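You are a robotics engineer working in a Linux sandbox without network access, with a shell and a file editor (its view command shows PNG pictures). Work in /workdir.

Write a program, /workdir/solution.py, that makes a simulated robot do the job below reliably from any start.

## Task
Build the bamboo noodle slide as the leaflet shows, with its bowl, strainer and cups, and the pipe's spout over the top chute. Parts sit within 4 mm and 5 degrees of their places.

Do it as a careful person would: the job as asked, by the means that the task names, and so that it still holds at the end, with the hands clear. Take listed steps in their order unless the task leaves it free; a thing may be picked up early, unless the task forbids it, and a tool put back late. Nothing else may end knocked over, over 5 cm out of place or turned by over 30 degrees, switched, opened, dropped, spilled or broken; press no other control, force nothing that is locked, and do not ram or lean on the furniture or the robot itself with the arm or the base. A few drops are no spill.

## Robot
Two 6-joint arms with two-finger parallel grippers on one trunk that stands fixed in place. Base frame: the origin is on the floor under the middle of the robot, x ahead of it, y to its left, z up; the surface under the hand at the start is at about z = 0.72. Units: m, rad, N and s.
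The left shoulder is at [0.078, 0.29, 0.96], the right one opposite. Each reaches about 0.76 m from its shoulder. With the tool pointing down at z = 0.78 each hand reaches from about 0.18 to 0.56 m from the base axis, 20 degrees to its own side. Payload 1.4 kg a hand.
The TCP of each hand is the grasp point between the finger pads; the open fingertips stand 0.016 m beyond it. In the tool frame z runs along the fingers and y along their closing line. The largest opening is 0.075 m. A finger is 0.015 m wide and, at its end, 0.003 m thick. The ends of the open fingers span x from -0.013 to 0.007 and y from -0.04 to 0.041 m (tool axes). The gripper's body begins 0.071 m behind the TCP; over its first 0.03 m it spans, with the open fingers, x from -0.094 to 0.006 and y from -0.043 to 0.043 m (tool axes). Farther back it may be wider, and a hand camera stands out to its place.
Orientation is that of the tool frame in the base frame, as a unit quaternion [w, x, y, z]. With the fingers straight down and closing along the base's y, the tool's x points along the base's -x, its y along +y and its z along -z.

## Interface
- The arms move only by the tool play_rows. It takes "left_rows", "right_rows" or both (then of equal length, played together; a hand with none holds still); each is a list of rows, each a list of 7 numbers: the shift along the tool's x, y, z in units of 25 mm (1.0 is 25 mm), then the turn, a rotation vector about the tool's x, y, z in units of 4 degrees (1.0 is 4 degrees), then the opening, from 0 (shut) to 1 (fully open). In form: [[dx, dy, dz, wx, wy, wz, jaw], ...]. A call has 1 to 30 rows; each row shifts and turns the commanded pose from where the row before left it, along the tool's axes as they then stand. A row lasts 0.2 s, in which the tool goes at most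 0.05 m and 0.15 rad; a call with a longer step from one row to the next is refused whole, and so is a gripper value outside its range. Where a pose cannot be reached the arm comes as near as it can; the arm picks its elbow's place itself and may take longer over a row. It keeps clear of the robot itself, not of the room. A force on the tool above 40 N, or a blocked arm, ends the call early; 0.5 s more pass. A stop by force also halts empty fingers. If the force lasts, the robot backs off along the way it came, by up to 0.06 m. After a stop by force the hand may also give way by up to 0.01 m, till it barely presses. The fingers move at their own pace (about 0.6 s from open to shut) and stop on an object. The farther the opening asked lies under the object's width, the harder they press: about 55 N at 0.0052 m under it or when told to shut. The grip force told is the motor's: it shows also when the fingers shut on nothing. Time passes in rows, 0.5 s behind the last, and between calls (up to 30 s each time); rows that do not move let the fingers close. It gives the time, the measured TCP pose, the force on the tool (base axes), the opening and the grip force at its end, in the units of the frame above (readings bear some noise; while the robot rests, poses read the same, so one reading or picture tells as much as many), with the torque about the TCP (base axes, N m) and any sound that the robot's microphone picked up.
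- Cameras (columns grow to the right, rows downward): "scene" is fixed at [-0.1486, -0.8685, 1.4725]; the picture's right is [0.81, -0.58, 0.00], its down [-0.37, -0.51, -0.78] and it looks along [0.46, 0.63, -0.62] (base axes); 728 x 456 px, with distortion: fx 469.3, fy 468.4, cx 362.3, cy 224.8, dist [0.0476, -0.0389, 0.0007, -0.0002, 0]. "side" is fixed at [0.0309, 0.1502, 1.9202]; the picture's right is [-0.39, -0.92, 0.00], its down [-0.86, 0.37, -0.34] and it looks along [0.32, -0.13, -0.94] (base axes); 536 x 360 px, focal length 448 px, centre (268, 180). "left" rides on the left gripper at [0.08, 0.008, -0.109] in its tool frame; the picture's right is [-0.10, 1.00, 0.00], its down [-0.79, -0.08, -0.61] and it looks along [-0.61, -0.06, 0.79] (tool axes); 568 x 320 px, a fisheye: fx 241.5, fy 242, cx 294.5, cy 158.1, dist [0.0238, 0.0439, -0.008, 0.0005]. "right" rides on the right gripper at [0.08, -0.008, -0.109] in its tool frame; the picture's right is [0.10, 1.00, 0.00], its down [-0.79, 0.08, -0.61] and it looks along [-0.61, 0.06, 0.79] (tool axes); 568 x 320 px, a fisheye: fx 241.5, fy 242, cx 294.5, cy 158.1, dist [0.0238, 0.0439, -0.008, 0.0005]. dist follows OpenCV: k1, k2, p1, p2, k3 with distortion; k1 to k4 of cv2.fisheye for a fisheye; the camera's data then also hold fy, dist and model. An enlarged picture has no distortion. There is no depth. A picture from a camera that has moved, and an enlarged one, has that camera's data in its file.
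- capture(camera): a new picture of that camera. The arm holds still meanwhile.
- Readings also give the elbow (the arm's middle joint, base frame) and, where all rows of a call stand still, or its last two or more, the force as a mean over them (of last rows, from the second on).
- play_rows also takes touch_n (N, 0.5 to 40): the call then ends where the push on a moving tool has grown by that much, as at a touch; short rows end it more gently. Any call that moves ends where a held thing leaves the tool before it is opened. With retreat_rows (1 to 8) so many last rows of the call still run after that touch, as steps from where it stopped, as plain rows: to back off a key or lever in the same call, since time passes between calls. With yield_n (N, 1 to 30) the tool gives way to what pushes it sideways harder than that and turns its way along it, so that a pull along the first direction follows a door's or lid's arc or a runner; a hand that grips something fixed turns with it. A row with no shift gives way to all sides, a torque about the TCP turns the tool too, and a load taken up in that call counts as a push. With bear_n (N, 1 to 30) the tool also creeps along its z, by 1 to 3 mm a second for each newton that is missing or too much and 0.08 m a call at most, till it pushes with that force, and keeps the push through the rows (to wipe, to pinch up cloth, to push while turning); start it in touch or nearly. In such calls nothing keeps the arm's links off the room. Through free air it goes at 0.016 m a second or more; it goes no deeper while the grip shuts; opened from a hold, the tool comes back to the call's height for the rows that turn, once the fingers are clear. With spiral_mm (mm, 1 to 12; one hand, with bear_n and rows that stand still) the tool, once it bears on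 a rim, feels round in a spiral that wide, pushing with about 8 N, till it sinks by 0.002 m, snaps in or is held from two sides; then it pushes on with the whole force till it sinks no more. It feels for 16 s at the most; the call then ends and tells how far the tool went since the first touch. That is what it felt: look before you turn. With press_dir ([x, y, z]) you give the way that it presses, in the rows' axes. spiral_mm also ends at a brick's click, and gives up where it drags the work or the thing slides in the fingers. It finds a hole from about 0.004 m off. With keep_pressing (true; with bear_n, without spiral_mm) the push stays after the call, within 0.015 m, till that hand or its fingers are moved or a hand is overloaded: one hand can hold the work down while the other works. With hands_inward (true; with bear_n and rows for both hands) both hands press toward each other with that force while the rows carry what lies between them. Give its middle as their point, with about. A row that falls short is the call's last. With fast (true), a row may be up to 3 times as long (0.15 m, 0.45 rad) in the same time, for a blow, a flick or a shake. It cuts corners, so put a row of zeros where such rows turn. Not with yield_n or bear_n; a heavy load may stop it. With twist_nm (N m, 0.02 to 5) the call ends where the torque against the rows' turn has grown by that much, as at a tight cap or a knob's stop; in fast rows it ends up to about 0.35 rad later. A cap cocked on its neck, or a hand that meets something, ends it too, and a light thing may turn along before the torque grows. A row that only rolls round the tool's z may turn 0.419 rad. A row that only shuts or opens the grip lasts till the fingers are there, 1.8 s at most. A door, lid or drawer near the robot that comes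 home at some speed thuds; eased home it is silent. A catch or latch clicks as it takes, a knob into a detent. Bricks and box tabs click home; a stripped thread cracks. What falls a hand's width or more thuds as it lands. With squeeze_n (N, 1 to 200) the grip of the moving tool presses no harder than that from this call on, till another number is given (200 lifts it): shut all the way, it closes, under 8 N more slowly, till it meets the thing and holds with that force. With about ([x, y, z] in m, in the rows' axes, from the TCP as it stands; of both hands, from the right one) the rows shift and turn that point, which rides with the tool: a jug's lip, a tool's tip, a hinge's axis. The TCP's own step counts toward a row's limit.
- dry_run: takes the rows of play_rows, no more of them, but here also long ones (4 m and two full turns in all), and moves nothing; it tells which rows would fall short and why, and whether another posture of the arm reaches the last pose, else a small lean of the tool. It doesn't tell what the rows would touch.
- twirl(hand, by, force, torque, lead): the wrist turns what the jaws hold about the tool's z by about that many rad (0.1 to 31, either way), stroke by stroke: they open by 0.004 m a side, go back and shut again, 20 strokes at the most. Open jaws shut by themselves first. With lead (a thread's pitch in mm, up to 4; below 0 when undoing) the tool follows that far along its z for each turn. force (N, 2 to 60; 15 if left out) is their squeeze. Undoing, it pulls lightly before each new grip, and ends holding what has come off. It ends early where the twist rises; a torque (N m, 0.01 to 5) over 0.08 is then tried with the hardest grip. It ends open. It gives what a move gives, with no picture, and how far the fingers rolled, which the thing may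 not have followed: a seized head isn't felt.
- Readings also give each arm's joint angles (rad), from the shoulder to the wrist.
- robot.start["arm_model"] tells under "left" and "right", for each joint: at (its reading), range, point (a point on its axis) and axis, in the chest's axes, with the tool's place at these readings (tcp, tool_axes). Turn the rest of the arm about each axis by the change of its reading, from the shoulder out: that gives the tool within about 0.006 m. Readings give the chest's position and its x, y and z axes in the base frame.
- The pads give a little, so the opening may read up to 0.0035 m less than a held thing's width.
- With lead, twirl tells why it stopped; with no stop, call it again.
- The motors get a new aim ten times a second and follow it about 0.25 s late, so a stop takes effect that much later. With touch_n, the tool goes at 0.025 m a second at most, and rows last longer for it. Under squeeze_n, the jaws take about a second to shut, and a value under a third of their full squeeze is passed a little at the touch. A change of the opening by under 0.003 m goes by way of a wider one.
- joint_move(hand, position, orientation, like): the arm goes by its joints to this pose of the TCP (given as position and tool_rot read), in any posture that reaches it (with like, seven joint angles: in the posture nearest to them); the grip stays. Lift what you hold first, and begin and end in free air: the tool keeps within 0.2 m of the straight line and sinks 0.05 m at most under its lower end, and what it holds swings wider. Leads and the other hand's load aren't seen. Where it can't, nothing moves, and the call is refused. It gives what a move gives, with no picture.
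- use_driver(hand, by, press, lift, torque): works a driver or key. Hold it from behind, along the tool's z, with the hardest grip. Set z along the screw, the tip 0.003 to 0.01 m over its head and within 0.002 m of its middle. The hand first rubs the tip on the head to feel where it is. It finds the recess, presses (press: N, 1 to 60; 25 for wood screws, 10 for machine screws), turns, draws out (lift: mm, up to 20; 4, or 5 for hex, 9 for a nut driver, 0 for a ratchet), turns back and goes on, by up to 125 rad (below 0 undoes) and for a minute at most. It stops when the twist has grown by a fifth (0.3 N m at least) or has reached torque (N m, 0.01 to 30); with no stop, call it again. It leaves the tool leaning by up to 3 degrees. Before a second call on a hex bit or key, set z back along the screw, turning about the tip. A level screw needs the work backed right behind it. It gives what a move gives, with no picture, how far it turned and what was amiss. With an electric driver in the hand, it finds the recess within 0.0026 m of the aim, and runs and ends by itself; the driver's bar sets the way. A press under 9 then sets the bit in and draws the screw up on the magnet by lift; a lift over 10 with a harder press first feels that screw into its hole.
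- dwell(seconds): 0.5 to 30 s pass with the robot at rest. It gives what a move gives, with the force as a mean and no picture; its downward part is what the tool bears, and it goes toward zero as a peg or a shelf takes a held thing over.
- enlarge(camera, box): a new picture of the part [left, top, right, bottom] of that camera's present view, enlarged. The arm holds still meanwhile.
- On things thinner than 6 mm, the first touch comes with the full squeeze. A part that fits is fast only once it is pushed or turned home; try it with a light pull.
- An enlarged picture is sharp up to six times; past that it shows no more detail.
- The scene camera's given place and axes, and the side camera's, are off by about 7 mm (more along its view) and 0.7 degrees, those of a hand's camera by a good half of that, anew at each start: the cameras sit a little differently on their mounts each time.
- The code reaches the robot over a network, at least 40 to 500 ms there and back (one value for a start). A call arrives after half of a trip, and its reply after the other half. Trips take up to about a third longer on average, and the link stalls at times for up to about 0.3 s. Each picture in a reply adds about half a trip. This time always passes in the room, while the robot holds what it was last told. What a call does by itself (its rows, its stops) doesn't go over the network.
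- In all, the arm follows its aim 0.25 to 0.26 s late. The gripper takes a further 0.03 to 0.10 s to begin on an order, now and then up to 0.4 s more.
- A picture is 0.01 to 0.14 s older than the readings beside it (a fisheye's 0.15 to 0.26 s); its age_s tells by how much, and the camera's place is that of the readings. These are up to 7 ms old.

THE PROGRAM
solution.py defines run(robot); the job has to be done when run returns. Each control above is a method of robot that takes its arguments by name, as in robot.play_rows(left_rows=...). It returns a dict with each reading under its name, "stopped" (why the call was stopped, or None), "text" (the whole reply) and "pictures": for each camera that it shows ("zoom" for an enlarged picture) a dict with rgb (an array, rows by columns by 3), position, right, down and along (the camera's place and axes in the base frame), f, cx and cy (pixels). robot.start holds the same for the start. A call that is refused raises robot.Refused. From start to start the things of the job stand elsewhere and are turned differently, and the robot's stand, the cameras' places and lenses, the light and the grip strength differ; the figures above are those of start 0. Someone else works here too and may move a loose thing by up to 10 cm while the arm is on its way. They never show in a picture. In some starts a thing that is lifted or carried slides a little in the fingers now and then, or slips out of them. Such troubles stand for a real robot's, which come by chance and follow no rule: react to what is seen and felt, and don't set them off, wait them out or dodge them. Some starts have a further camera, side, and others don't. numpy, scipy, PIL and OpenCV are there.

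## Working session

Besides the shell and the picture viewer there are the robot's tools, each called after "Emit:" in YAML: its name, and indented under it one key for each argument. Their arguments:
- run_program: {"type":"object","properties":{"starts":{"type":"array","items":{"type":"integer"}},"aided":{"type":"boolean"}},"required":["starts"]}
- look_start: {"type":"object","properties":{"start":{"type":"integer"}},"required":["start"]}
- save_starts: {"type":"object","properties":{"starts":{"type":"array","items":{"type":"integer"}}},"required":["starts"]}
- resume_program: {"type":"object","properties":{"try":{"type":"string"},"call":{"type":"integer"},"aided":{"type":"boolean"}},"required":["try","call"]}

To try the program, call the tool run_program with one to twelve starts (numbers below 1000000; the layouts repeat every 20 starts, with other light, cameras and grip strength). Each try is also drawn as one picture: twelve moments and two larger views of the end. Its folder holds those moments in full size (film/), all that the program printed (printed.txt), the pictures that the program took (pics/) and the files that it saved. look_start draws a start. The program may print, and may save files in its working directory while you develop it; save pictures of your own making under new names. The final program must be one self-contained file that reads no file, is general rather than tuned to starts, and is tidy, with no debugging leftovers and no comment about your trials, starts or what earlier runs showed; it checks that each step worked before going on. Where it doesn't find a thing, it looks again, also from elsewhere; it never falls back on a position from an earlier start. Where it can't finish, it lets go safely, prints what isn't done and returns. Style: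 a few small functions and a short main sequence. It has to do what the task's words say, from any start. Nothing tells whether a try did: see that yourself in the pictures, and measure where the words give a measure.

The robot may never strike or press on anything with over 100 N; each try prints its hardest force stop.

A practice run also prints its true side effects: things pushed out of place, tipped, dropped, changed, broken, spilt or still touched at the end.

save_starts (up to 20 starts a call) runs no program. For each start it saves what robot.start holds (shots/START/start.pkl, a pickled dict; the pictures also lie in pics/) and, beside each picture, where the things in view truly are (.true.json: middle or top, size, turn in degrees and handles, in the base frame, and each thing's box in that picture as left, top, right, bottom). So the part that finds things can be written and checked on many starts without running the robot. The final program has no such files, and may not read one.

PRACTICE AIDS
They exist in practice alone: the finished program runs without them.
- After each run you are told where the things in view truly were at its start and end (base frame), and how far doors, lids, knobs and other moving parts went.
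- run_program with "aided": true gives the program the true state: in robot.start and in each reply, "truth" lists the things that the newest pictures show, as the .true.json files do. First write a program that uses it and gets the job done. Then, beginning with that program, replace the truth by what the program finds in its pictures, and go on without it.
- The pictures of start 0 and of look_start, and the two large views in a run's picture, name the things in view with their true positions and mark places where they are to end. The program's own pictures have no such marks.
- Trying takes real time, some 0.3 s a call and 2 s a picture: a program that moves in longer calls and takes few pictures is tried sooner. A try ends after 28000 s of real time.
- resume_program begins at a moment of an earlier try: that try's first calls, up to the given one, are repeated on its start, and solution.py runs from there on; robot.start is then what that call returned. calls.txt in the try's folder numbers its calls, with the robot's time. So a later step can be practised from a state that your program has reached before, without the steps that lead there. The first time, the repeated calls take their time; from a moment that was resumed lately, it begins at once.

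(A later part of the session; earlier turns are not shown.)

Emit:
run_program:
  starts: [504,514,508,510,516,518,515,505,501,507,509,512]
  aided: true

```text
start 504: the program ran to its end; ended at 1043 s after 567 calls; force stops 0; side effects: none; picture: runs/021_start504/film.png
truly, at the start (base frame, m): noodle slide base middle [0.572, 0.0, 0.737], turned -90.0 degrees; short red banded post middle [0.369, -0.445, 0.748], turned 98.0 degrees; short red banded post middle [0.439, -0.211, 0.732], turned -135.0 degrees; bamboo chute middle [0.518, 0.261, 0.748], turned 180.0 degrees; medium yellow banded post middle [0.548, -0.269, 0.787], turned -91.0 degrees; medium yellow banded post middle [0.548, -0.327, 0.787], turned -91.0 degrees; bamboo chute middle [0.651, 0.338, 0.748], turned 0.0 degrees; tall blue banded post middle [0.606, -0.269, 0.812], turned -91.0 degrees; tall blue banded post middle [0.606, -0.327, 0.812], turned -91.0 degrees; bamboo chute middle [0.528, 0.472, 0.748], turned 0.0 degrees; bamboo water pipe middle [0.68, -0.385, 0.838], turned -135.0 degrees; blue drip bowl middle [0.57, -0.443, 0.741], turned 96.0 degrees; woven strainer middle [0.358, -0.232, 0.737], turned -115.0 degrees; white dipping cup middle [0.394, 0.084, 0.745], turned -167.0 degrees; white dipping cup middle [0.381, -0.045, 0.745], turned 29.0 degrees; cane holder middle [0.577, -0.298, 0.734], turned -91.0 degrees
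truly, at the end (base frame, m): noodle slide base middle [0.572, 0.0, 0.737], turned -90.0 degrees; short red banded post middle [0.517, 0.077, 0.766], turned 61.0 degrees; short red banded post middle [0.517, -0.053, 0.766], turned 130.0 degrees; bamboo chute middle [0.593, -0.025, 0.86], turned 121.0 degrees; medium yellow banded post middle [0.637, -0.097, 0.791], turned -17.0 degrees; medium yellow banded post middle [0.57, 0.015, 0.791], turned -113.0 degrees; bamboo chute middle [0.647, 0.024, 0.91], turned -90.0 degrees; tall blue banded post middle [0.647, -0.02, 0.816], turned -13.0 degrees; tall blue banded post middle [0.647, 0.11, 0.816], turned -26.0 degrees; bamboo chute middle [0.517, -0.008, 0.81], turned -90.0 degrees; bamboo water pipe middle [0.647, 0.154, 0.856], turned -91.0 degrees; blue drip bowl middle [0.519, -0.143, 0.759], turned 116.0 degrees; woven strainer middle [0.52, -0.142, 0.771], turned 6.0 degrees; white dipping cup middle [0.568, 0.166, 0.763], turned -67.0 degrees; white dipping cup middle [0.499, 0.165, 0.763], turned 53.0 degrees
Setback: the red lies the other way round
The slide is built.

start 514: the program ran to its end; ended at 948 s after 551 calls; force stops 0; side effects: none; picture: runs/021_start514/film.png
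truly, at the start (base frame, m): noodle slide base middle [0.527, -0.09, 0.737], turned -90.0 degrees; short red banded post middle [0.45, -0.329, 0.732], turned 4.0 degrees; short red banded post middle [0.479, -0.547, 0.748], turned -86.0 degrees; bamboo chute middle [0.494, 0.151, 0.748], turned -180.0 degrees; medium yellow banded post middle [0.504, -0.379, 0.787], turned -89.0 degrees; medium yellow banded post middle [0.505, -0.437, 0.787], turned -89.0 degrees; bamboo chute middle [0.51, 0.239, 0.748], turned 2.0 degrees; tall blue banded post middle [0.562, -0.378, 0.812], turned -89.0 degrees; tall blue banded post middle [0.563, -0.436, 0.812], turned -89.0 degrees; bamboo chute middle [0.576, 0.393, 0.748], turned 132.0 degrees; bamboo water pipe middle [0.687, -0.395, 0.838], turned -79.0 degrees; blue drip bowl middle [0.398, -0.585, 0.741], turned 91.0 degrees; woven strainer middle [0.335, -0.369, 0.737], turned -85.0 degrees; white dipping cup middle [0.34, -0.095, 0.745], turned -73.0 degrees; white dipping cup middle [0.357, -0.179, 0.745], turned 12.0 degrees; cane holder middle [0.533, -0.408, 0.734], turned -89.0 degrees
truly, at the end (base frame, m): noodle slide base middle [0.527, -0.09, 0.737], turned -90.0 degrees; short red banded post middle [0.471, -0.143, 0.766], turned -41.0 degrees; short red banded post middle [0.472, -0.013, 0.766], turned -25.0 degrees; bamboo chute middle [0.602, -0.066, 0.91], turned -90.0 degrees; medium yellow banded post middle [0.524, -0.076, 0.791], turned -100.0 degrees; medium yellow banded post middle [0.59, -0.188, 0.791], turned -68.0 degrees; bamboo chute middle [0.471, -0.098, 0.81], turned -90.0 degrees; tall blue banded post middle [0.602, -0.111, 0.816], turned -10.0 degrees; tall blue banded post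 middle [0.602, 0.019, 0.816], turned -135.0 degrees; bamboo chute middle [0.547, -0.115, 0.86], turned 121.0 degrees; bamboo water pipe middle [0.603, 0.064, 0.856], turned -90.0 degrees; blue drip bowl middle [0.473, -0.232, 0.759], turned 78.0 degrees; woven strainer middle [0.474, -0.232, 0.771], turned -111.0 degrees; white dipping cup middle [0.454, 0.077, 0.763], turned -124.0 degrees; white dipping cup middle [0.524, 0.076, 0.763], turned 29.0 degrees
The slide is built.

start 508: the program ran to its end; ended at 1027 s after 595 calls; force stops 0; side effects: none; picture: runs/021_start508/film.png
truly, at the start (base frame, m): noodle slide base middle [0.54, -0.114, 0.737], turned -89.0 degrees; short red banded post middle [0.36, -0.231, 0.748], turned 130.0 degrees; short red banded post middle [0.67, -0.434, 0.762], turned 160.0 degrees; bamboo chute middle [0.463, 0.157, 0.748], turned -179.0 degrees; medium yellow banded post middle [0.567, -0.376, 0.787], turned -94.0 degrees; medium yellow banded post middle [0.563, -0.434, 0.787], turned -94.0 degrees; bamboo chute middle [0.596, 0.23, 0.748], turned -3.0 degrees; tall blue banded post middle [0.625, -0.381, 0.812], turned -94.0 degrees; tall blue banded post middle [0.621, -0.439, 0.812], turned -94.0 degrees; bamboo chute middle [0.534, 0.378, 0.748], turned 149.0 degrees; bamboo water pipe middle [0.572, -0.543, 0.838], turned -56.0 degrees; blue drip bowl middle [0.348, -0.527, 0.741], turned -26.0 degrees; woven strainer middle [0.317, -0.321, 0.737], turned -98.0 degrees; white dipping cup middle [0.377, 0.067, 0.745], turned -50.0 degrees; white dipping cup middle [0.342, -0.059, 0.745], turned -170.0 degrees; cane holder middle [0.594, -0.407, 0.734], turned -94.0 degrees
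truly, at the end (base frame, m): noodle slide base middle [0.54, -0.114, 0.737], turned -89.0 degrees; short red banded post middle [0.484, -0.038, 0.766], turned -4.0 degrees; short red banded post middle [0.486, -0.168, 0.766], turned 164.0 degrees; bamboo chute middle [0.615, -0.087, 0.91], turned -89.0 degrees; medium yellow banded post middle [0.606, -0.21, 0.791], turned -34.0 degrees; medium yellow banded post middle [0.537, -0.1, 0.791], turned -24.0 degrees; bamboo chute middle [0.486, -0.123, 0.81], turned -89.0 degrees; tall blue banded post middle [0.613, -0.003, 0.816], turned 25.0 degrees; tall blue banded post middle [0.615, -0.133, 0.816], turned -32.0 degrees; bamboo chute middle [0.561, -0.138, 0.86], turned 122.0 degrees; bamboo water pipe middle [0.613, 0.042, 0.856], turned -90.0 degrees; blue drip bowl middle [0.489, -0.256, 0.759], turned 12.0 degrees; woven strainer middle [0.491, -0.257, 0.771], turned -143.0 degrees; white dipping cup middle [0.464, 0.05, 0.763], turned 142.0 degrees; white dipping cup middle [0.534, 0.052, 0.763], turned -72.0 degrees
Setback: the pipe does not sit right
The slide is built.

start 510: the program ran to its end; ended at 949 s after 532 calls; force stops 0; side effects: none; picture: runs/021_start510/film.png
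truly, at the start (base frame, m): noodle slide base middle [0.518, -0.059, 0.737], turned -91.0 degrees; short red banded post middle [0.325, -0.203, 0.748], turned -170.0 degrees; short red banded post middle [0.295, -0.516, 0.748], turned 21.0 degrees; bamboo chute middle [0.432, 0.208, 0.748], turned 179.0 degrees; medium yellow banded post middle [0.513, -0.301, 0.787], turned -90.0 degrees; medium yellow banded post middle [0.512, -0.359, 0.787], turned -90.0 degrees; bamboo chute middle [0.488, 0.282, 0.748], turned -2.0 degrees; tall blue banded post middle [0.571, -0.301, 0.812], turned -90.0 degrees; tall blue banded post middle [0.57, -0.359, 0.812], turned -90.0 degrees; bamboo chute middle [0.462, 0.441, 0.748], turned 127.0 degrees; bamboo water pipe middle [0.317, -0.256, 0.838], turned -152.0 degrees; blue drip bowl middle [0.482, -0.48, 0.741], turned -22.0 degrees; woven strainer middle [0.336, -0.122, 0.737], turned -93.0 degrees; white dipping cup middle [0.333, 0.1, 0.745], turned 19.0 degrees; white dipping cup middle [0.323, -0.006, 0.745], turned -102.0 degrees; cane holder middle [0.541, -0.33, 0.734], turned -90.0 degrees
truly, at the end (base frame, m): noodle slide base middle [0.518, -0.059, 0.737], turned -91.0 degrees; short red banded post middle [0.462, -0.111, 0.766], turned -155.0 degrees; short red banded post middle [0.464, 0.019, 0.766], turned 62.0 degrees; bamboo chute middle [0.538, -0.083, 0.86], turned 120.0 degrees; medium yellow banded post middle [0.516, -0.044, 0.791], turned -146.0 degrees; medium yellow banded post middle [0.58, -0.157, 0.791], turned -68.0 degrees; bamboo chute middle [0.463, -0.066, 0.81], turned -91.0 degrees; tall blue banded post middle [0.595, 0.05, 0.816], turned -55.0 degrees; tall blue banded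 post middle [0.593, -0.08, 0.816], turned 7.0 degrees; bamboo chute middle [0.593, -0.034, 0.91], turned -91.0 degrees; bamboo water pipe middle [0.596, 0.094, 0.856], turned -91.0 degrees; blue drip bowl middle [0.463, -0.199, 0.759], turned -115.0 degrees; woven strainer middle [0.464, -0.2, 0.771], turned -94.0 degrees; white dipping cup middle [0.447, 0.108, 0.763], turned -29.0 degrees; white dipping cup middle [0.517, 0.107, 0.763], turned -20.0 degrees
The slide is built.

start 516: the program ran to its end; ended at 1095 s after 607 calls; force stops 0; side effects: none; picture: runs/021_start516/film.png
truly, at the start (base frame, m): noodle slide base middle [0.54, 0.04, 0.737], turned -91.0 degrees; short red banded post middle [0.301, -0.35, 0.748], turned -140.0 degrees; short red banded post middle [0.397, -0.337, 0.748], turned -25.0 degrees; bamboo chute middle [0.411, 0.296, 0.748], turned -173.0 degrees; medium yellow banded post middle [0.518, -0.212, 0.787], turned -90.0 degrees; medium yellow banded post middle [0.518, -0.27, 0.787], turned -90.0 degrees; bamboo chute middle [0.524, 0.394, 0.748], turned -1.0 degrees; tall blue banded post middle [0.576, -0.211, 0.812], turned -90.0 degrees; tall blue banded post middle [0.576, -0.269, 0.812], turned -90.0 degrees; bamboo chute middle [0.488, 0.512, 0.748], turned -20.0 degrees; bamboo water pipe middle [0.669, -0.284, 0.838], turned 89.0 degrees; blue drip bowl middle [0.567, -0.381, 0.741], turned 77.0 degrees; woven strainer middle [0.343, -0.167, 0.737], turned -81.0 degrees; white dipping cup middle [0.344, 0.052, 0.745], turned -94.0 degrees; white dipping cup middle [0.362, -0.05, 0.745], turned -38.0 degrees; cane holder middle [0.547, -0.241, 0.734], turned -90.0 degrees
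truly, at the end (base frame, m): noodle slide base middle [0.539, 0.04, 0.737], turned -91.0 degrees; short red banded post middle [0.484, -0.012, 0.766], turned 67.0 degrees; short red banded post middle [0.486, 0.117, 0.766], turned -136.0 degrees; bamboo chute middle [0.559, 0.015, 0.86], turned 120.0 degrees; medium yellow banded post middle [0.602, -0.058, 0.791], turned -1.0 degrees; medium yellow banded post middle [0.537, 0.054, 0.791], turned -39.0 degrees; bamboo chute middle [0.615, 0.063, 0.91], turned -91.0 degrees; tall blue banded post middle [0.617, 0.148, 0.816], turned -100.0 degrees; tall blue banded post middle [0.614, 0.019, 0.816], turned -1.0 degrees; bamboo chute middle [0.484, 0.033, 0.81], turned -91.0 degrees; bamboo water pipe middle [0.617, 0.193, 0.856], turned -91.0 degrees; blue drip bowl middle [0.484, -0.1, 0.759], turned 78.0 degrees; woven strainer middle [0.485, -0.101, 0.771], turned -140.0 degrees; white dipping cup middle [0.539, 0.206, 0.763], turned -8.0 degrees; white dipping cup middle [0.469, 0.207, 0.763], turned -4.0 degrees
The slide is built.

start 518: the program ran to its end; ended at 1133 s after 608 calls; force stops 0; side effects: none; picture: runs/021_start518/film.png
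truly, at the start (base frame, m): noodle slide base middle [0.59, -0.089, 0.737], turned -88.0 degrees; short red banded post middle [0.347, -0.538, 0.748], turned 24.0 degrees; short red banded post middle [0.326, -0.465, 0.748], turned 59.0 degrees; bamboo chute middle [0.545, 0.158, 0.748], turned -180.0 degrees; medium yellow banded post middle [0.466, -0.35, 0.787], turned -97.0 degrees; medium yellow banded post middle [0.459, -0.408, 0.787], turned -97.0 degrees; bamboo chute middle [0.53, 0.27, 0.748], turned -6.0 degrees; tall blue banded post middle [0.524, -0.358, 0.812], turned -97.0 degrees; tall blue banded post middle [0.517, -0.415, 0.812], turned -97.0 degrees; bamboo chute middle [0.468, 0.375, 0.748], turned 1.0 degrees; bamboo water pipe middle [0.729, -0.378, 0.838], turned 89.0 degrees; blue drip bowl middle [0.5, -0.594, 0.741], turned 98.0 degrees; woven strainer middle [0.384, -0.228, 0.737], turned -114.0 degrees; white dipping cup middle [0.366, 0.046, 0.745], turned -154.0 degrees; white dipping cup middle [0.409, -0.091, 0.745], turned 77.0 degrees; cane holder middle [0.492, -0.383, 0.734], turned -97.0 degrees
truly, at the end (base frame, m): noodle slide base middle [0.59, -0.089, 0.737], turned -88.0 degrees; short red banded post middle [0.532, -0.014, 0.766], turned 75.0 degrees; short red banded post middle [0.537, -0.144, 0.766], turned -93.0 degrees; bamboo chute middle [0.611, -0.111, 0.86], turned 123.0 degrees; medium yellow banded post middle [0.587, -0.074, 0.791], turned -62.0 degrees; medium yellow banded post middle [0.658, -0.183, 0.791], turned -90.0 degrees; bamboo chute middle [0.535, -0.099, 0.81], turned -88.0 degrees; tall blue banded post middle [0.66, 0.024, 0.816], turned -58.0 degrees; tall blue banded post middle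 [0.666, -0.106, 0.816], turned -94.0 degrees; bamboo chute middle [0.664, -0.061, 0.91], turned -88.0 degrees; bamboo water pipe middle [0.658, 0.069, 0.856], turned -88.0 degrees; blue drip bowl middle [0.543, -0.233, 0.759], turned 118.0 degrees; woven strainer middle [0.544, -0.232, 0.771], turned -95.0 degrees; white dipping cup middle [0.51, 0.073, 0.763], turned 178.0 degrees; white dipping cup middle [0.58, 0.076, 0.763], turned 162.0 degrees; cane holder middle [0.492, -0.383, 0.734], turned -97.0 degrees
The slide is built.

start 515: the program ran to its end; ended at 936 s after 499 calls; force stops 0; side effects: none; picture: runs/021_start515/film.png
truly, at the start (base frame, m): noodle slide base middle [0.559, -0.089, 0.737], turned 89.0 degrees; short red banded post middle [0.415, -0.201, 0.748], turned 2.0 degrees; short red banded post middle [0.481, -0.548, 0.748], turned 15.0 degrees; bamboo chute middle [0.551, 0.154, 0.748], turned -180.0 degrees; medium yellow banded post middle [0.589, -0.377, 0.787], turned -83.0 degrees; medium yellow banded post middle [0.596, -0.434, 0.787], turned -83.0 degrees; bamboo chute middle [0.519, 0.222, 0.748], turned 2.0 degrees; tall blue banded post middle [0.647, -0.37, 0.812], turned -83.0 degrees; tall blue banded post middle [0.653, -0.428, 0.812], turned -83.0 degrees; bamboo chute middle [0.468, 0.37, 0.748], turned -136.0 degrees; bamboo water pipe middle [0.55, -0.537, 0.838], turned 13.0 degrees; blue drip bowl middle [0.377, -0.526, 0.741], turned -88.0 degrees; woven strainer middle [0.371, -0.316, 0.737], turned -7.0 degrees; white dipping cup middle [0.365, 0.14, 0.745], turned 66.0 degrees; white dipping cup middle [0.367, 0.038, 0.745], turned 124.0 degrees; cane holder middle [0.621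, -0.402, 0.734], turned -83.0 degrees
truly, at the end (base frame, m): noodle slide base middle [0.559, -0.089, 0.737], turned 89.0 degrees; short red banded post middle [0.613, -0.167, 0.766], turned 16.0 degrees; short red banded post middle [0.615, -0.037, 0.766], turned 39.0 degrees; bamboo chute middle [0.613, -0.082, 0.81], turned 89.0 degrees; medium yellow banded post middle [0.496, 0.009, 0.791], turned 36.0 degrees; medium yellow banded post middle [0.562, -0.103, 0.791], turned -101.0 degrees; bamboo chute middle [0.539, -0.065, 0.86], turned -59.0 degrees; tall blue banded post middle [0.483, -0.198, 0.816], turned 41.0 degrees; tall blue banded post middle [0.484, -0.068, 0.816], turned -7.0 degrees; bamboo chute middle [0.483, -0.113, 0.91], turned 89.0 degrees; bamboo water pipe middle [0.483, -0.242, 0.856], turned 88.0 degrees; blue drip bowl middle [0.612, 0.051, 0.759], turned -103.0 degrees; woven strainer middle [0.614, 0.05, 0.771], turned 27.0 degrees; white dipping cup middle [0.631, -0.256, 0.763], turned 28.0 degrees; white dipping cup middle [0.56, -0.254, 0.763], turned -21.0 degrees
The slide is built.

start 505: the program ran to its end; ended at 904 s after 547 calls; force stops 0; side effects: none; picture: runs/021_start505/film.png
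truly, at the start (base frame, m): noodle slide base middle [0.495, 0.035, 0.737], turned -84.0 degrees; short red banded post middle [0.394, -0.443, 0.748], turned 174.0 degrees; short red banded post middle [0.518, -0.395, 0.748], turned 121.0 degrees; bamboo chute middle [0.279, 0.179, 0.748], turned 102.0 degrees; medium yellow banded post middle [0.451, -0.234, 0.787], turned -86.0 degrees; medium yellow banded post middle [0.455, -0.292, 0.787], turned -86.0 degrees; bamboo chute middle [0.57, 0.341, 0.748], turned -24.0 degrees; tall blue banded post middle [0.509, -0.23, 0.812], turned -86.0 degrees; tall blue banded post middle [0.513, -0.287, 0.812], turned -86.0 degrees; bamboo chute middle [0.386, 0.521, 0.748], turned 15.0 degrees; bamboo water pipe middle [0.572, -0.245, 0.852], turned 56.0 degrees; blue drip bowl middle [0.288, -0.442, 0.741], turned 141.0 degrees; woven strainer middle [0.279, -0.25, 0.737], turned -89.0 degrees; white dipping cup middle [0.293, -0.02, 0.745], turned 25.0 degrees; white dipping cup middle [0.266, -0.099, 0.745], turned 93.0 degrees; cane holder middle [0.482, -0.261, 0.734], turned -86.0 degrees
truly, at the end (base frame, m): noodle slide base middle [0.495, 0.035, 0.737], turned -84.0 degrees; short red banded post middle [0.432, 0.106, 0.766], turned -175.0 degrees; short red banded post middle [0.446, -0.024, 0.766], turned 176.0 degrees; bamboo chute middle [0.518, 0.013, 0.86], turned 127.0 degrees; medium yellow banded post middle [0.57, -0.055, 0.791], turned -112.0 degrees; medium yellow banded post middle [0.491, 0.049, 0.791], turned -131.0 degrees; bamboo chute middle [0.441, 0.022, 0.81], turned -84.0 degrees; tall blue banded post middle [0.557, 0.153, 0.816], turned -122.0 degrees; tall blue banded post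 middle [0.572, 0.024, 0.816], turned -99.0 degrees; bamboo chute middle [0.567, 0.068, 0.91], turned -84.0 degrees; bamboo water pipe middle [0.552, 0.197, 0.856], turned -84.0 degrees; blue drip bowl middle [0.458, -0.113, 0.759], turned -59.0 degrees; woven strainer middle [0.46, -0.111, 0.771], turned -7.0 degrees; white dipping cup middle [0.405, 0.193, 0.763], turned 23.0 degrees; white dipping cup middle [0.473, 0.2, 0.763], turned 130.0 degrees
The slide is built.

start 501: the program ran to its end; ended at 929 s after 576 calls; force stops 0; side effects: none; picture: runs/021_start501/film.png
truly, at the start (base frame, m): noodle slide base middle [0.505, -0.087, 0.737], turned -93.0 degrees; short red banded post middle [0.513, -0.462, 0.748], turned -29.0 degrees; short red banded post middle [0.641, -0.422, 0.762], turned -160.0 degrees; bamboo chute middle [0.515, 0.169, 0.748], turned -178.0 degrees; medium yellow banded post middle [0.511, -0.341, 0.787], turned -91.0 degrees; medium yellow banded post middle [0.51, -0.399, 0.787], turned -91.0 degrees; bamboo chute middle [0.431, 0.249, 0.748], turned 0.0 degrees; tall blue banded post middle [0.568, -0.342, 0.812], turned -91.0 degrees; tall blue banded post middle [0.568, -0.4, 0.812], turned -91.0 degrees; bamboo chute middle [0.58, 0.367, 0.748], turned -15.0 degrees; bamboo water pipe middle [0.649, -0.343, 0.852], turned -1.0 degrees; blue drip bowl middle [0.369, -0.618, 0.741], turned 35.0 degrees; woven strainer middle [0.34, -0.377, 0.737], turned -90.0 degrees; white dipping cup middle [0.314, -0.236, 0.745], turned 55.0 degrees; white dipping cup middle [0.326, 0.003, 0.745], turned -123.0 degrees; cane holder middle [0.539, -0.37, 0.734], turned -91.0 degrees
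truly, at the end (base frame, m): noodle slide base middle [0.505, -0.087, 0.737], turned -93.0 degrees; short red banded post middle [0.454, -0.007, 0.766], turned 38.0 degrees; short red banded post middle [0.447, -0.137, 0.766], turned -122.0 degrees; bamboo chute middle [0.524, -0.113, 0.86], turned 118.0 degrees; medium yellow banded post middle [0.503, -0.072, 0.791], turned -108.0 degrees; medium yellow banded post middle [0.564, -0.188, 0.791], turned -75.0 degrees; bamboo chute middle [0.581, -0.067, 0.91], turned -93.0 degrees; tall blue banded post middle [0.579, -0.111, 0.816], turned -67.0 degrees; tall blue banded post middle [0.585, 0.019, 0.816], turned -142.0 degrees; bamboo chute middle [0.449, -0.093, 0.81], turned -93.0 degrees; bamboo water pipe middle [0.586, 0.064, 0.856], turned -95.0 degrees; blue drip bowl middle [0.445, -0.225, 0.759], turned 131.0 degrees; woven strainer middle [0.444, -0.226, 0.771], turned -115.0 degrees; white dipping cup middle [0.51, 0.079, 0.763], turned 74.0 degrees; white dipping cup middle [0.44, 0.081, 0.763], turned -99.0 degrees
Setback: the bowl is not where it was
The slide is built.

start 507: the program ran to its end; ended at 1049 s after 578 calls; force stops 0; side effects: none; picture: runs/021_start507/film.png
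truly, at the start (base frame, m): noodle slide base middle [0.566, -0.107, 0.737], turned -89.0 degrees; short red banded post middle [0.361, -0.238, 0.748], turned 108.0 degrees; short red banded post middle [0.296, -0.159, 0.748], turned 88.0 degrees; bamboo chute middle [0.505, 0.158, 0.748], turned 178.0 degrees; medium yellow banded post middle [0.511, -0.358, 0.787], turned -90.0 degrees; medium yellow banded post middle [0.511, -0.416, 0.787], turned -90.0 degrees; bamboo chute middle [0.549, 0.235, 0.748], turned -5.0 degrees; tall blue banded post middle [0.569, -0.358, 0.812], turned -90.0 degrees; tall blue banded post middle [0.569, -0.416, 0.812], turned -90.0 degrees; bamboo chute middle [0.452, 0.391, 0.748], turned 37.0 degrees; bamboo water pipe middle [0.55, -0.48, 0.838], turned -71.0 degrees; blue drip bowl middle [0.435, -0.541, 0.741], turned 10.0 degrees; woven strainer middle [0.346, -0.383, 0.737], turned 129.0 degrees; white dipping cup middle [0.323, 0.184, 0.745], turned -66.0 degrees; white dipping cup middle [0.331, -0.016, 0.745], turned -85.0 degrees; cane holder middle [0.54, -0.387, 0.734], turned -90.0 degrees
truly, at the end (base frame, m): noodle slide base middle [0.566, -0.107, 0.737], turned -89.0 degrees; short red banded post middle [0.512, -0.161, 0.766], turned 88.0 degrees; short red banded post middle [0.51, -0.031, 0.766], turned -88.0 degrees; bamboo chute middle [0.587, -0.131, 0.86], turned 122.0 degrees; medium yellow banded post middle [0.631, -0.203, 0.791], turned -20.0 degrees; medium yellow banded post middle [0.563, -0.093, 0.791], turned -63.0 degrees; bamboo chute middle [0.511, -0.117, 0.81], turned -90.0 degrees; tall blue banded post middle [0.64, 0.004, 0.816], turned -78.0 degrees; tall blue banded post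 middle [0.642, -0.126, 0.816], turned 171.0 degrees; bamboo chute middle [0.641, -0.081, 0.91], turned -89.0 degrees; bamboo water pipe middle [0.639, 0.048, 0.856], turned -91.0 degrees; blue drip bowl middle [0.514, -0.25, 0.759], turned 0.0 degrees; woven strainer middle [0.514, -0.249, 0.771], turned 178.0 degrees; white dipping cup middle [0.561, 0.059, 0.763], turned -106.0 degrees; white dipping cup middle [0.49, 0.058, 0.763], turned -1.0 degrees
Setback: the right arm was stopped: stopped in row 1 (right hand): the held thing left the tool; the commanded pose is now the measured one
The slide is built.

start 509: the program ran to its end; ended at 989 s after 563 calls; force stops 0; side effects: none; picture: runs/021_start509/film.png
truly, at the start (base frame, m): noodle slide base middle [0.547, 0.034, 0.737], turned -93.0 degrees; short red banded post middle [0.546, -0.411, 0.748], turned 138.0 degrees; short red banded post middle [0.47, -0.457, 0.748], turned 133.0 degrees; bamboo chute middle [0.447, 0.316, 0.748], turned 12.0 degrees; medium yellow banded post middle [0.52, -0.254, 0.787], turned -96.0 degrees; medium yellow banded post middle [0.514, -0.311, 0.787], turned -96.0 degrees; bamboo chute middle [0.647, 0.513, 0.748], turned 10.0 degrees; tall blue banded post middle [0.578, -0.26, 0.812], turned -96.0 degrees; tall blue banded post middle [0.572, -0.318, 0.812], turned -96.0 degrees; bamboo chute middle [0.473, 0.419, 0.748], turned -175.0 degrees; bamboo water pipe middle [0.655, -0.274, 0.838], turned -167.0 degrees; blue drip bowl middle [0.356, -0.441, 0.741], turned -49.0 degrees; woven strainer middle [0.305, -0.251, 0.737], turned -97.0 degrees; white dipping cup middle [0.308, 0.089, 0.745], turned 9.0 degrees; white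 dipping cup middle [0.351, -0.121, 0.745], turned -44.0 degrees; cane holder middle [0.546, -0.286, 0.734], turned -96.0 degrees
truly, at the end (base frame, m): noodle slide base middle [0.547, 0.034, 0.737], turned -93.0 degrees; short red banded post middle [0.497, 0.114, 0.766], turned 98.0 degrees; short red banded post middle [0.489, -0.016, 0.766], turned -160.0 degrees; bamboo chute middle [0.492, 0.03, 0.81], turned -93.0 degrees; medium yellow banded post middle [0.606, -0.067, 0.791], turned -2.0 degrees; medium yellow banded post middle [0.546, 0.048, 0.791], turned -43.0 degrees; bamboo chute middle [0.623, 0.055, 0.91], turned -93.0 degrees; tall blue banded post middle [0.621, 0.01, 0.816], turned -41.0 degrees; tall blue banded post middle [0.628, 0.139, 0.816], turned -79.0 degrees; bamboo chute middle [0.566, 0.009, 0.86], turned 118.0 degrees; bamboo water pipe middle [0.631, 0.183, 0.856], turned -94.0 degrees; blue drip bowl middle [0.487, -0.105, 0.759], turned 141.0 degrees; woven strainer middle [0.485, -0.103, 0.771], turned -56.0 degrees; white dipping cup middle [0.483, 0.203, 0.763], turned -60.0 degrees; white dipping cup middle [0.553, 0.199, 0.763], turned -28.0 degrees
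Setback: the chute is not where it was
The slide is built.

start 512: the program ran to its end; ended at 942 s after 562 calls; force stops 0; side effects: none; picture: runs/021_start512/film.png
truly, at the start (base frame, m): noodle slide base middle [0.536, -0.057, 0.737], turned -85.0 degrees; short red banded post middle [0.309, -0.529, 0.748], turned 146.0 degrees; short red banded post middle [0.307, -0.131, 0.748], turned 74.0 degrees; bamboo chute middle [0.48, 0.198, 0.748], turned -179.0 degrees; medium yellow banded post middle [0.511, -0.308, 0.787], turned -90.0 degrees; medium yellow banded post middle [0.511, -0.366, 0.787], turned -90.0 degrees; bamboo chute middle [0.505, 0.279, 0.748], turned -174.0 degrees; tall blue banded post middle [0.569, -0.308, 0.812], turned -90.0 degrees; tall blue banded post middle [0.569, -0.366, 0.812], turned -90.0 degrees; bamboo chute middle [0.565, 0.398, 0.748], turned 2.0 degrees; bamboo water pipe middle [0.609, -0.438, 0.838], turned 63.0 degrees; blue drip bowl middle [0.461, -0.523, 0.741], turned -71.0 degrees; woven strainer middle [0.326, -0.356, 0.737], turned -94.0 degrees; white dipping cup middle [0.314, 0.073, 0.745], turned 67.0 degrees; white dipping cup middle [0.307, -0.049, 0.745], turned 156.0 degrees; cane holder middle [0.54, -0.337, 0.734], turned -90.0 degrees
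truly, at the end (base frame, m): noodle slide base middle [0.536, -0.057, 0.737], turned -85.0 degrees; short red banded post middle [0.486, -0.115, 0.766], turned -60.0 degrees; short red banded post middle [0.476, 0.015, 0.766], turned -120.0 degrees; bamboo chute middle [0.609, -0.026, 0.91], turned -85.0 degrees; medium yellow banded post middle [0.533, -0.043, 0.791], turned -98.0 degrees; medium yellow banded post middle [0.608, -0.149, 0.791], turned -76.0 degrees; bamboo chute middle [0.559, -0.08, 0.86], turned 125.0 degrees; tall blue banded post middle [0.613, -0.071, 0.816], turned -5.0 degrees; tall blue banded post middle [0.603, 0.059, 0.816], turned -123.0 degrees; bamboo chute middle [0.482, -0.07, 0.81], turned -85.0 degrees; bamboo water pipe middle [0.599, 0.103, 0.856], turned -86.0 degrees; blue drip bowl middle [0.495, -0.203, 0.759], turned -84.0 degrees; woven strainer middle [0.496, -0.203, 0.771], turned -116.0 degrees; white dipping cup middle [0.451, 0.103, 0.763], turned 21.0 degrees; white dipping cup middle [0.52, 0.107, 0.763], turned -110.0 degrees
The slide is built.
```

```bash
cd /workdir; cat dev/final.sh; dev/final.sh; python -c "import solution; print('ok')"; rm -rf __pycache__; wc -l solution.py; ls; ls runs | tail -15
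```

```text
#!/bin/bash
cd /workdir; export LC_ALL=C; cat src/p?_*.py | grep -v '^ *note[(_]' | sed 's/^def main(robot)/def run(robot)/' > ${1:-solution.py}; rm -rf __pycache__; wc -l ${1:-solution.py}; grep -n "note\b" ${1:-solution.py}
1982 solution.py
ok
1982 solution.py
dev
pics
runs
shots
solution.py
src
start0
v
020_start410
020_start414
020_start415
021_start501
021_start504
021_start505
021_start507
021_start508
021_start509
021_start510
021_start512
021_start514
021_start515
021_start516
021_start518
```

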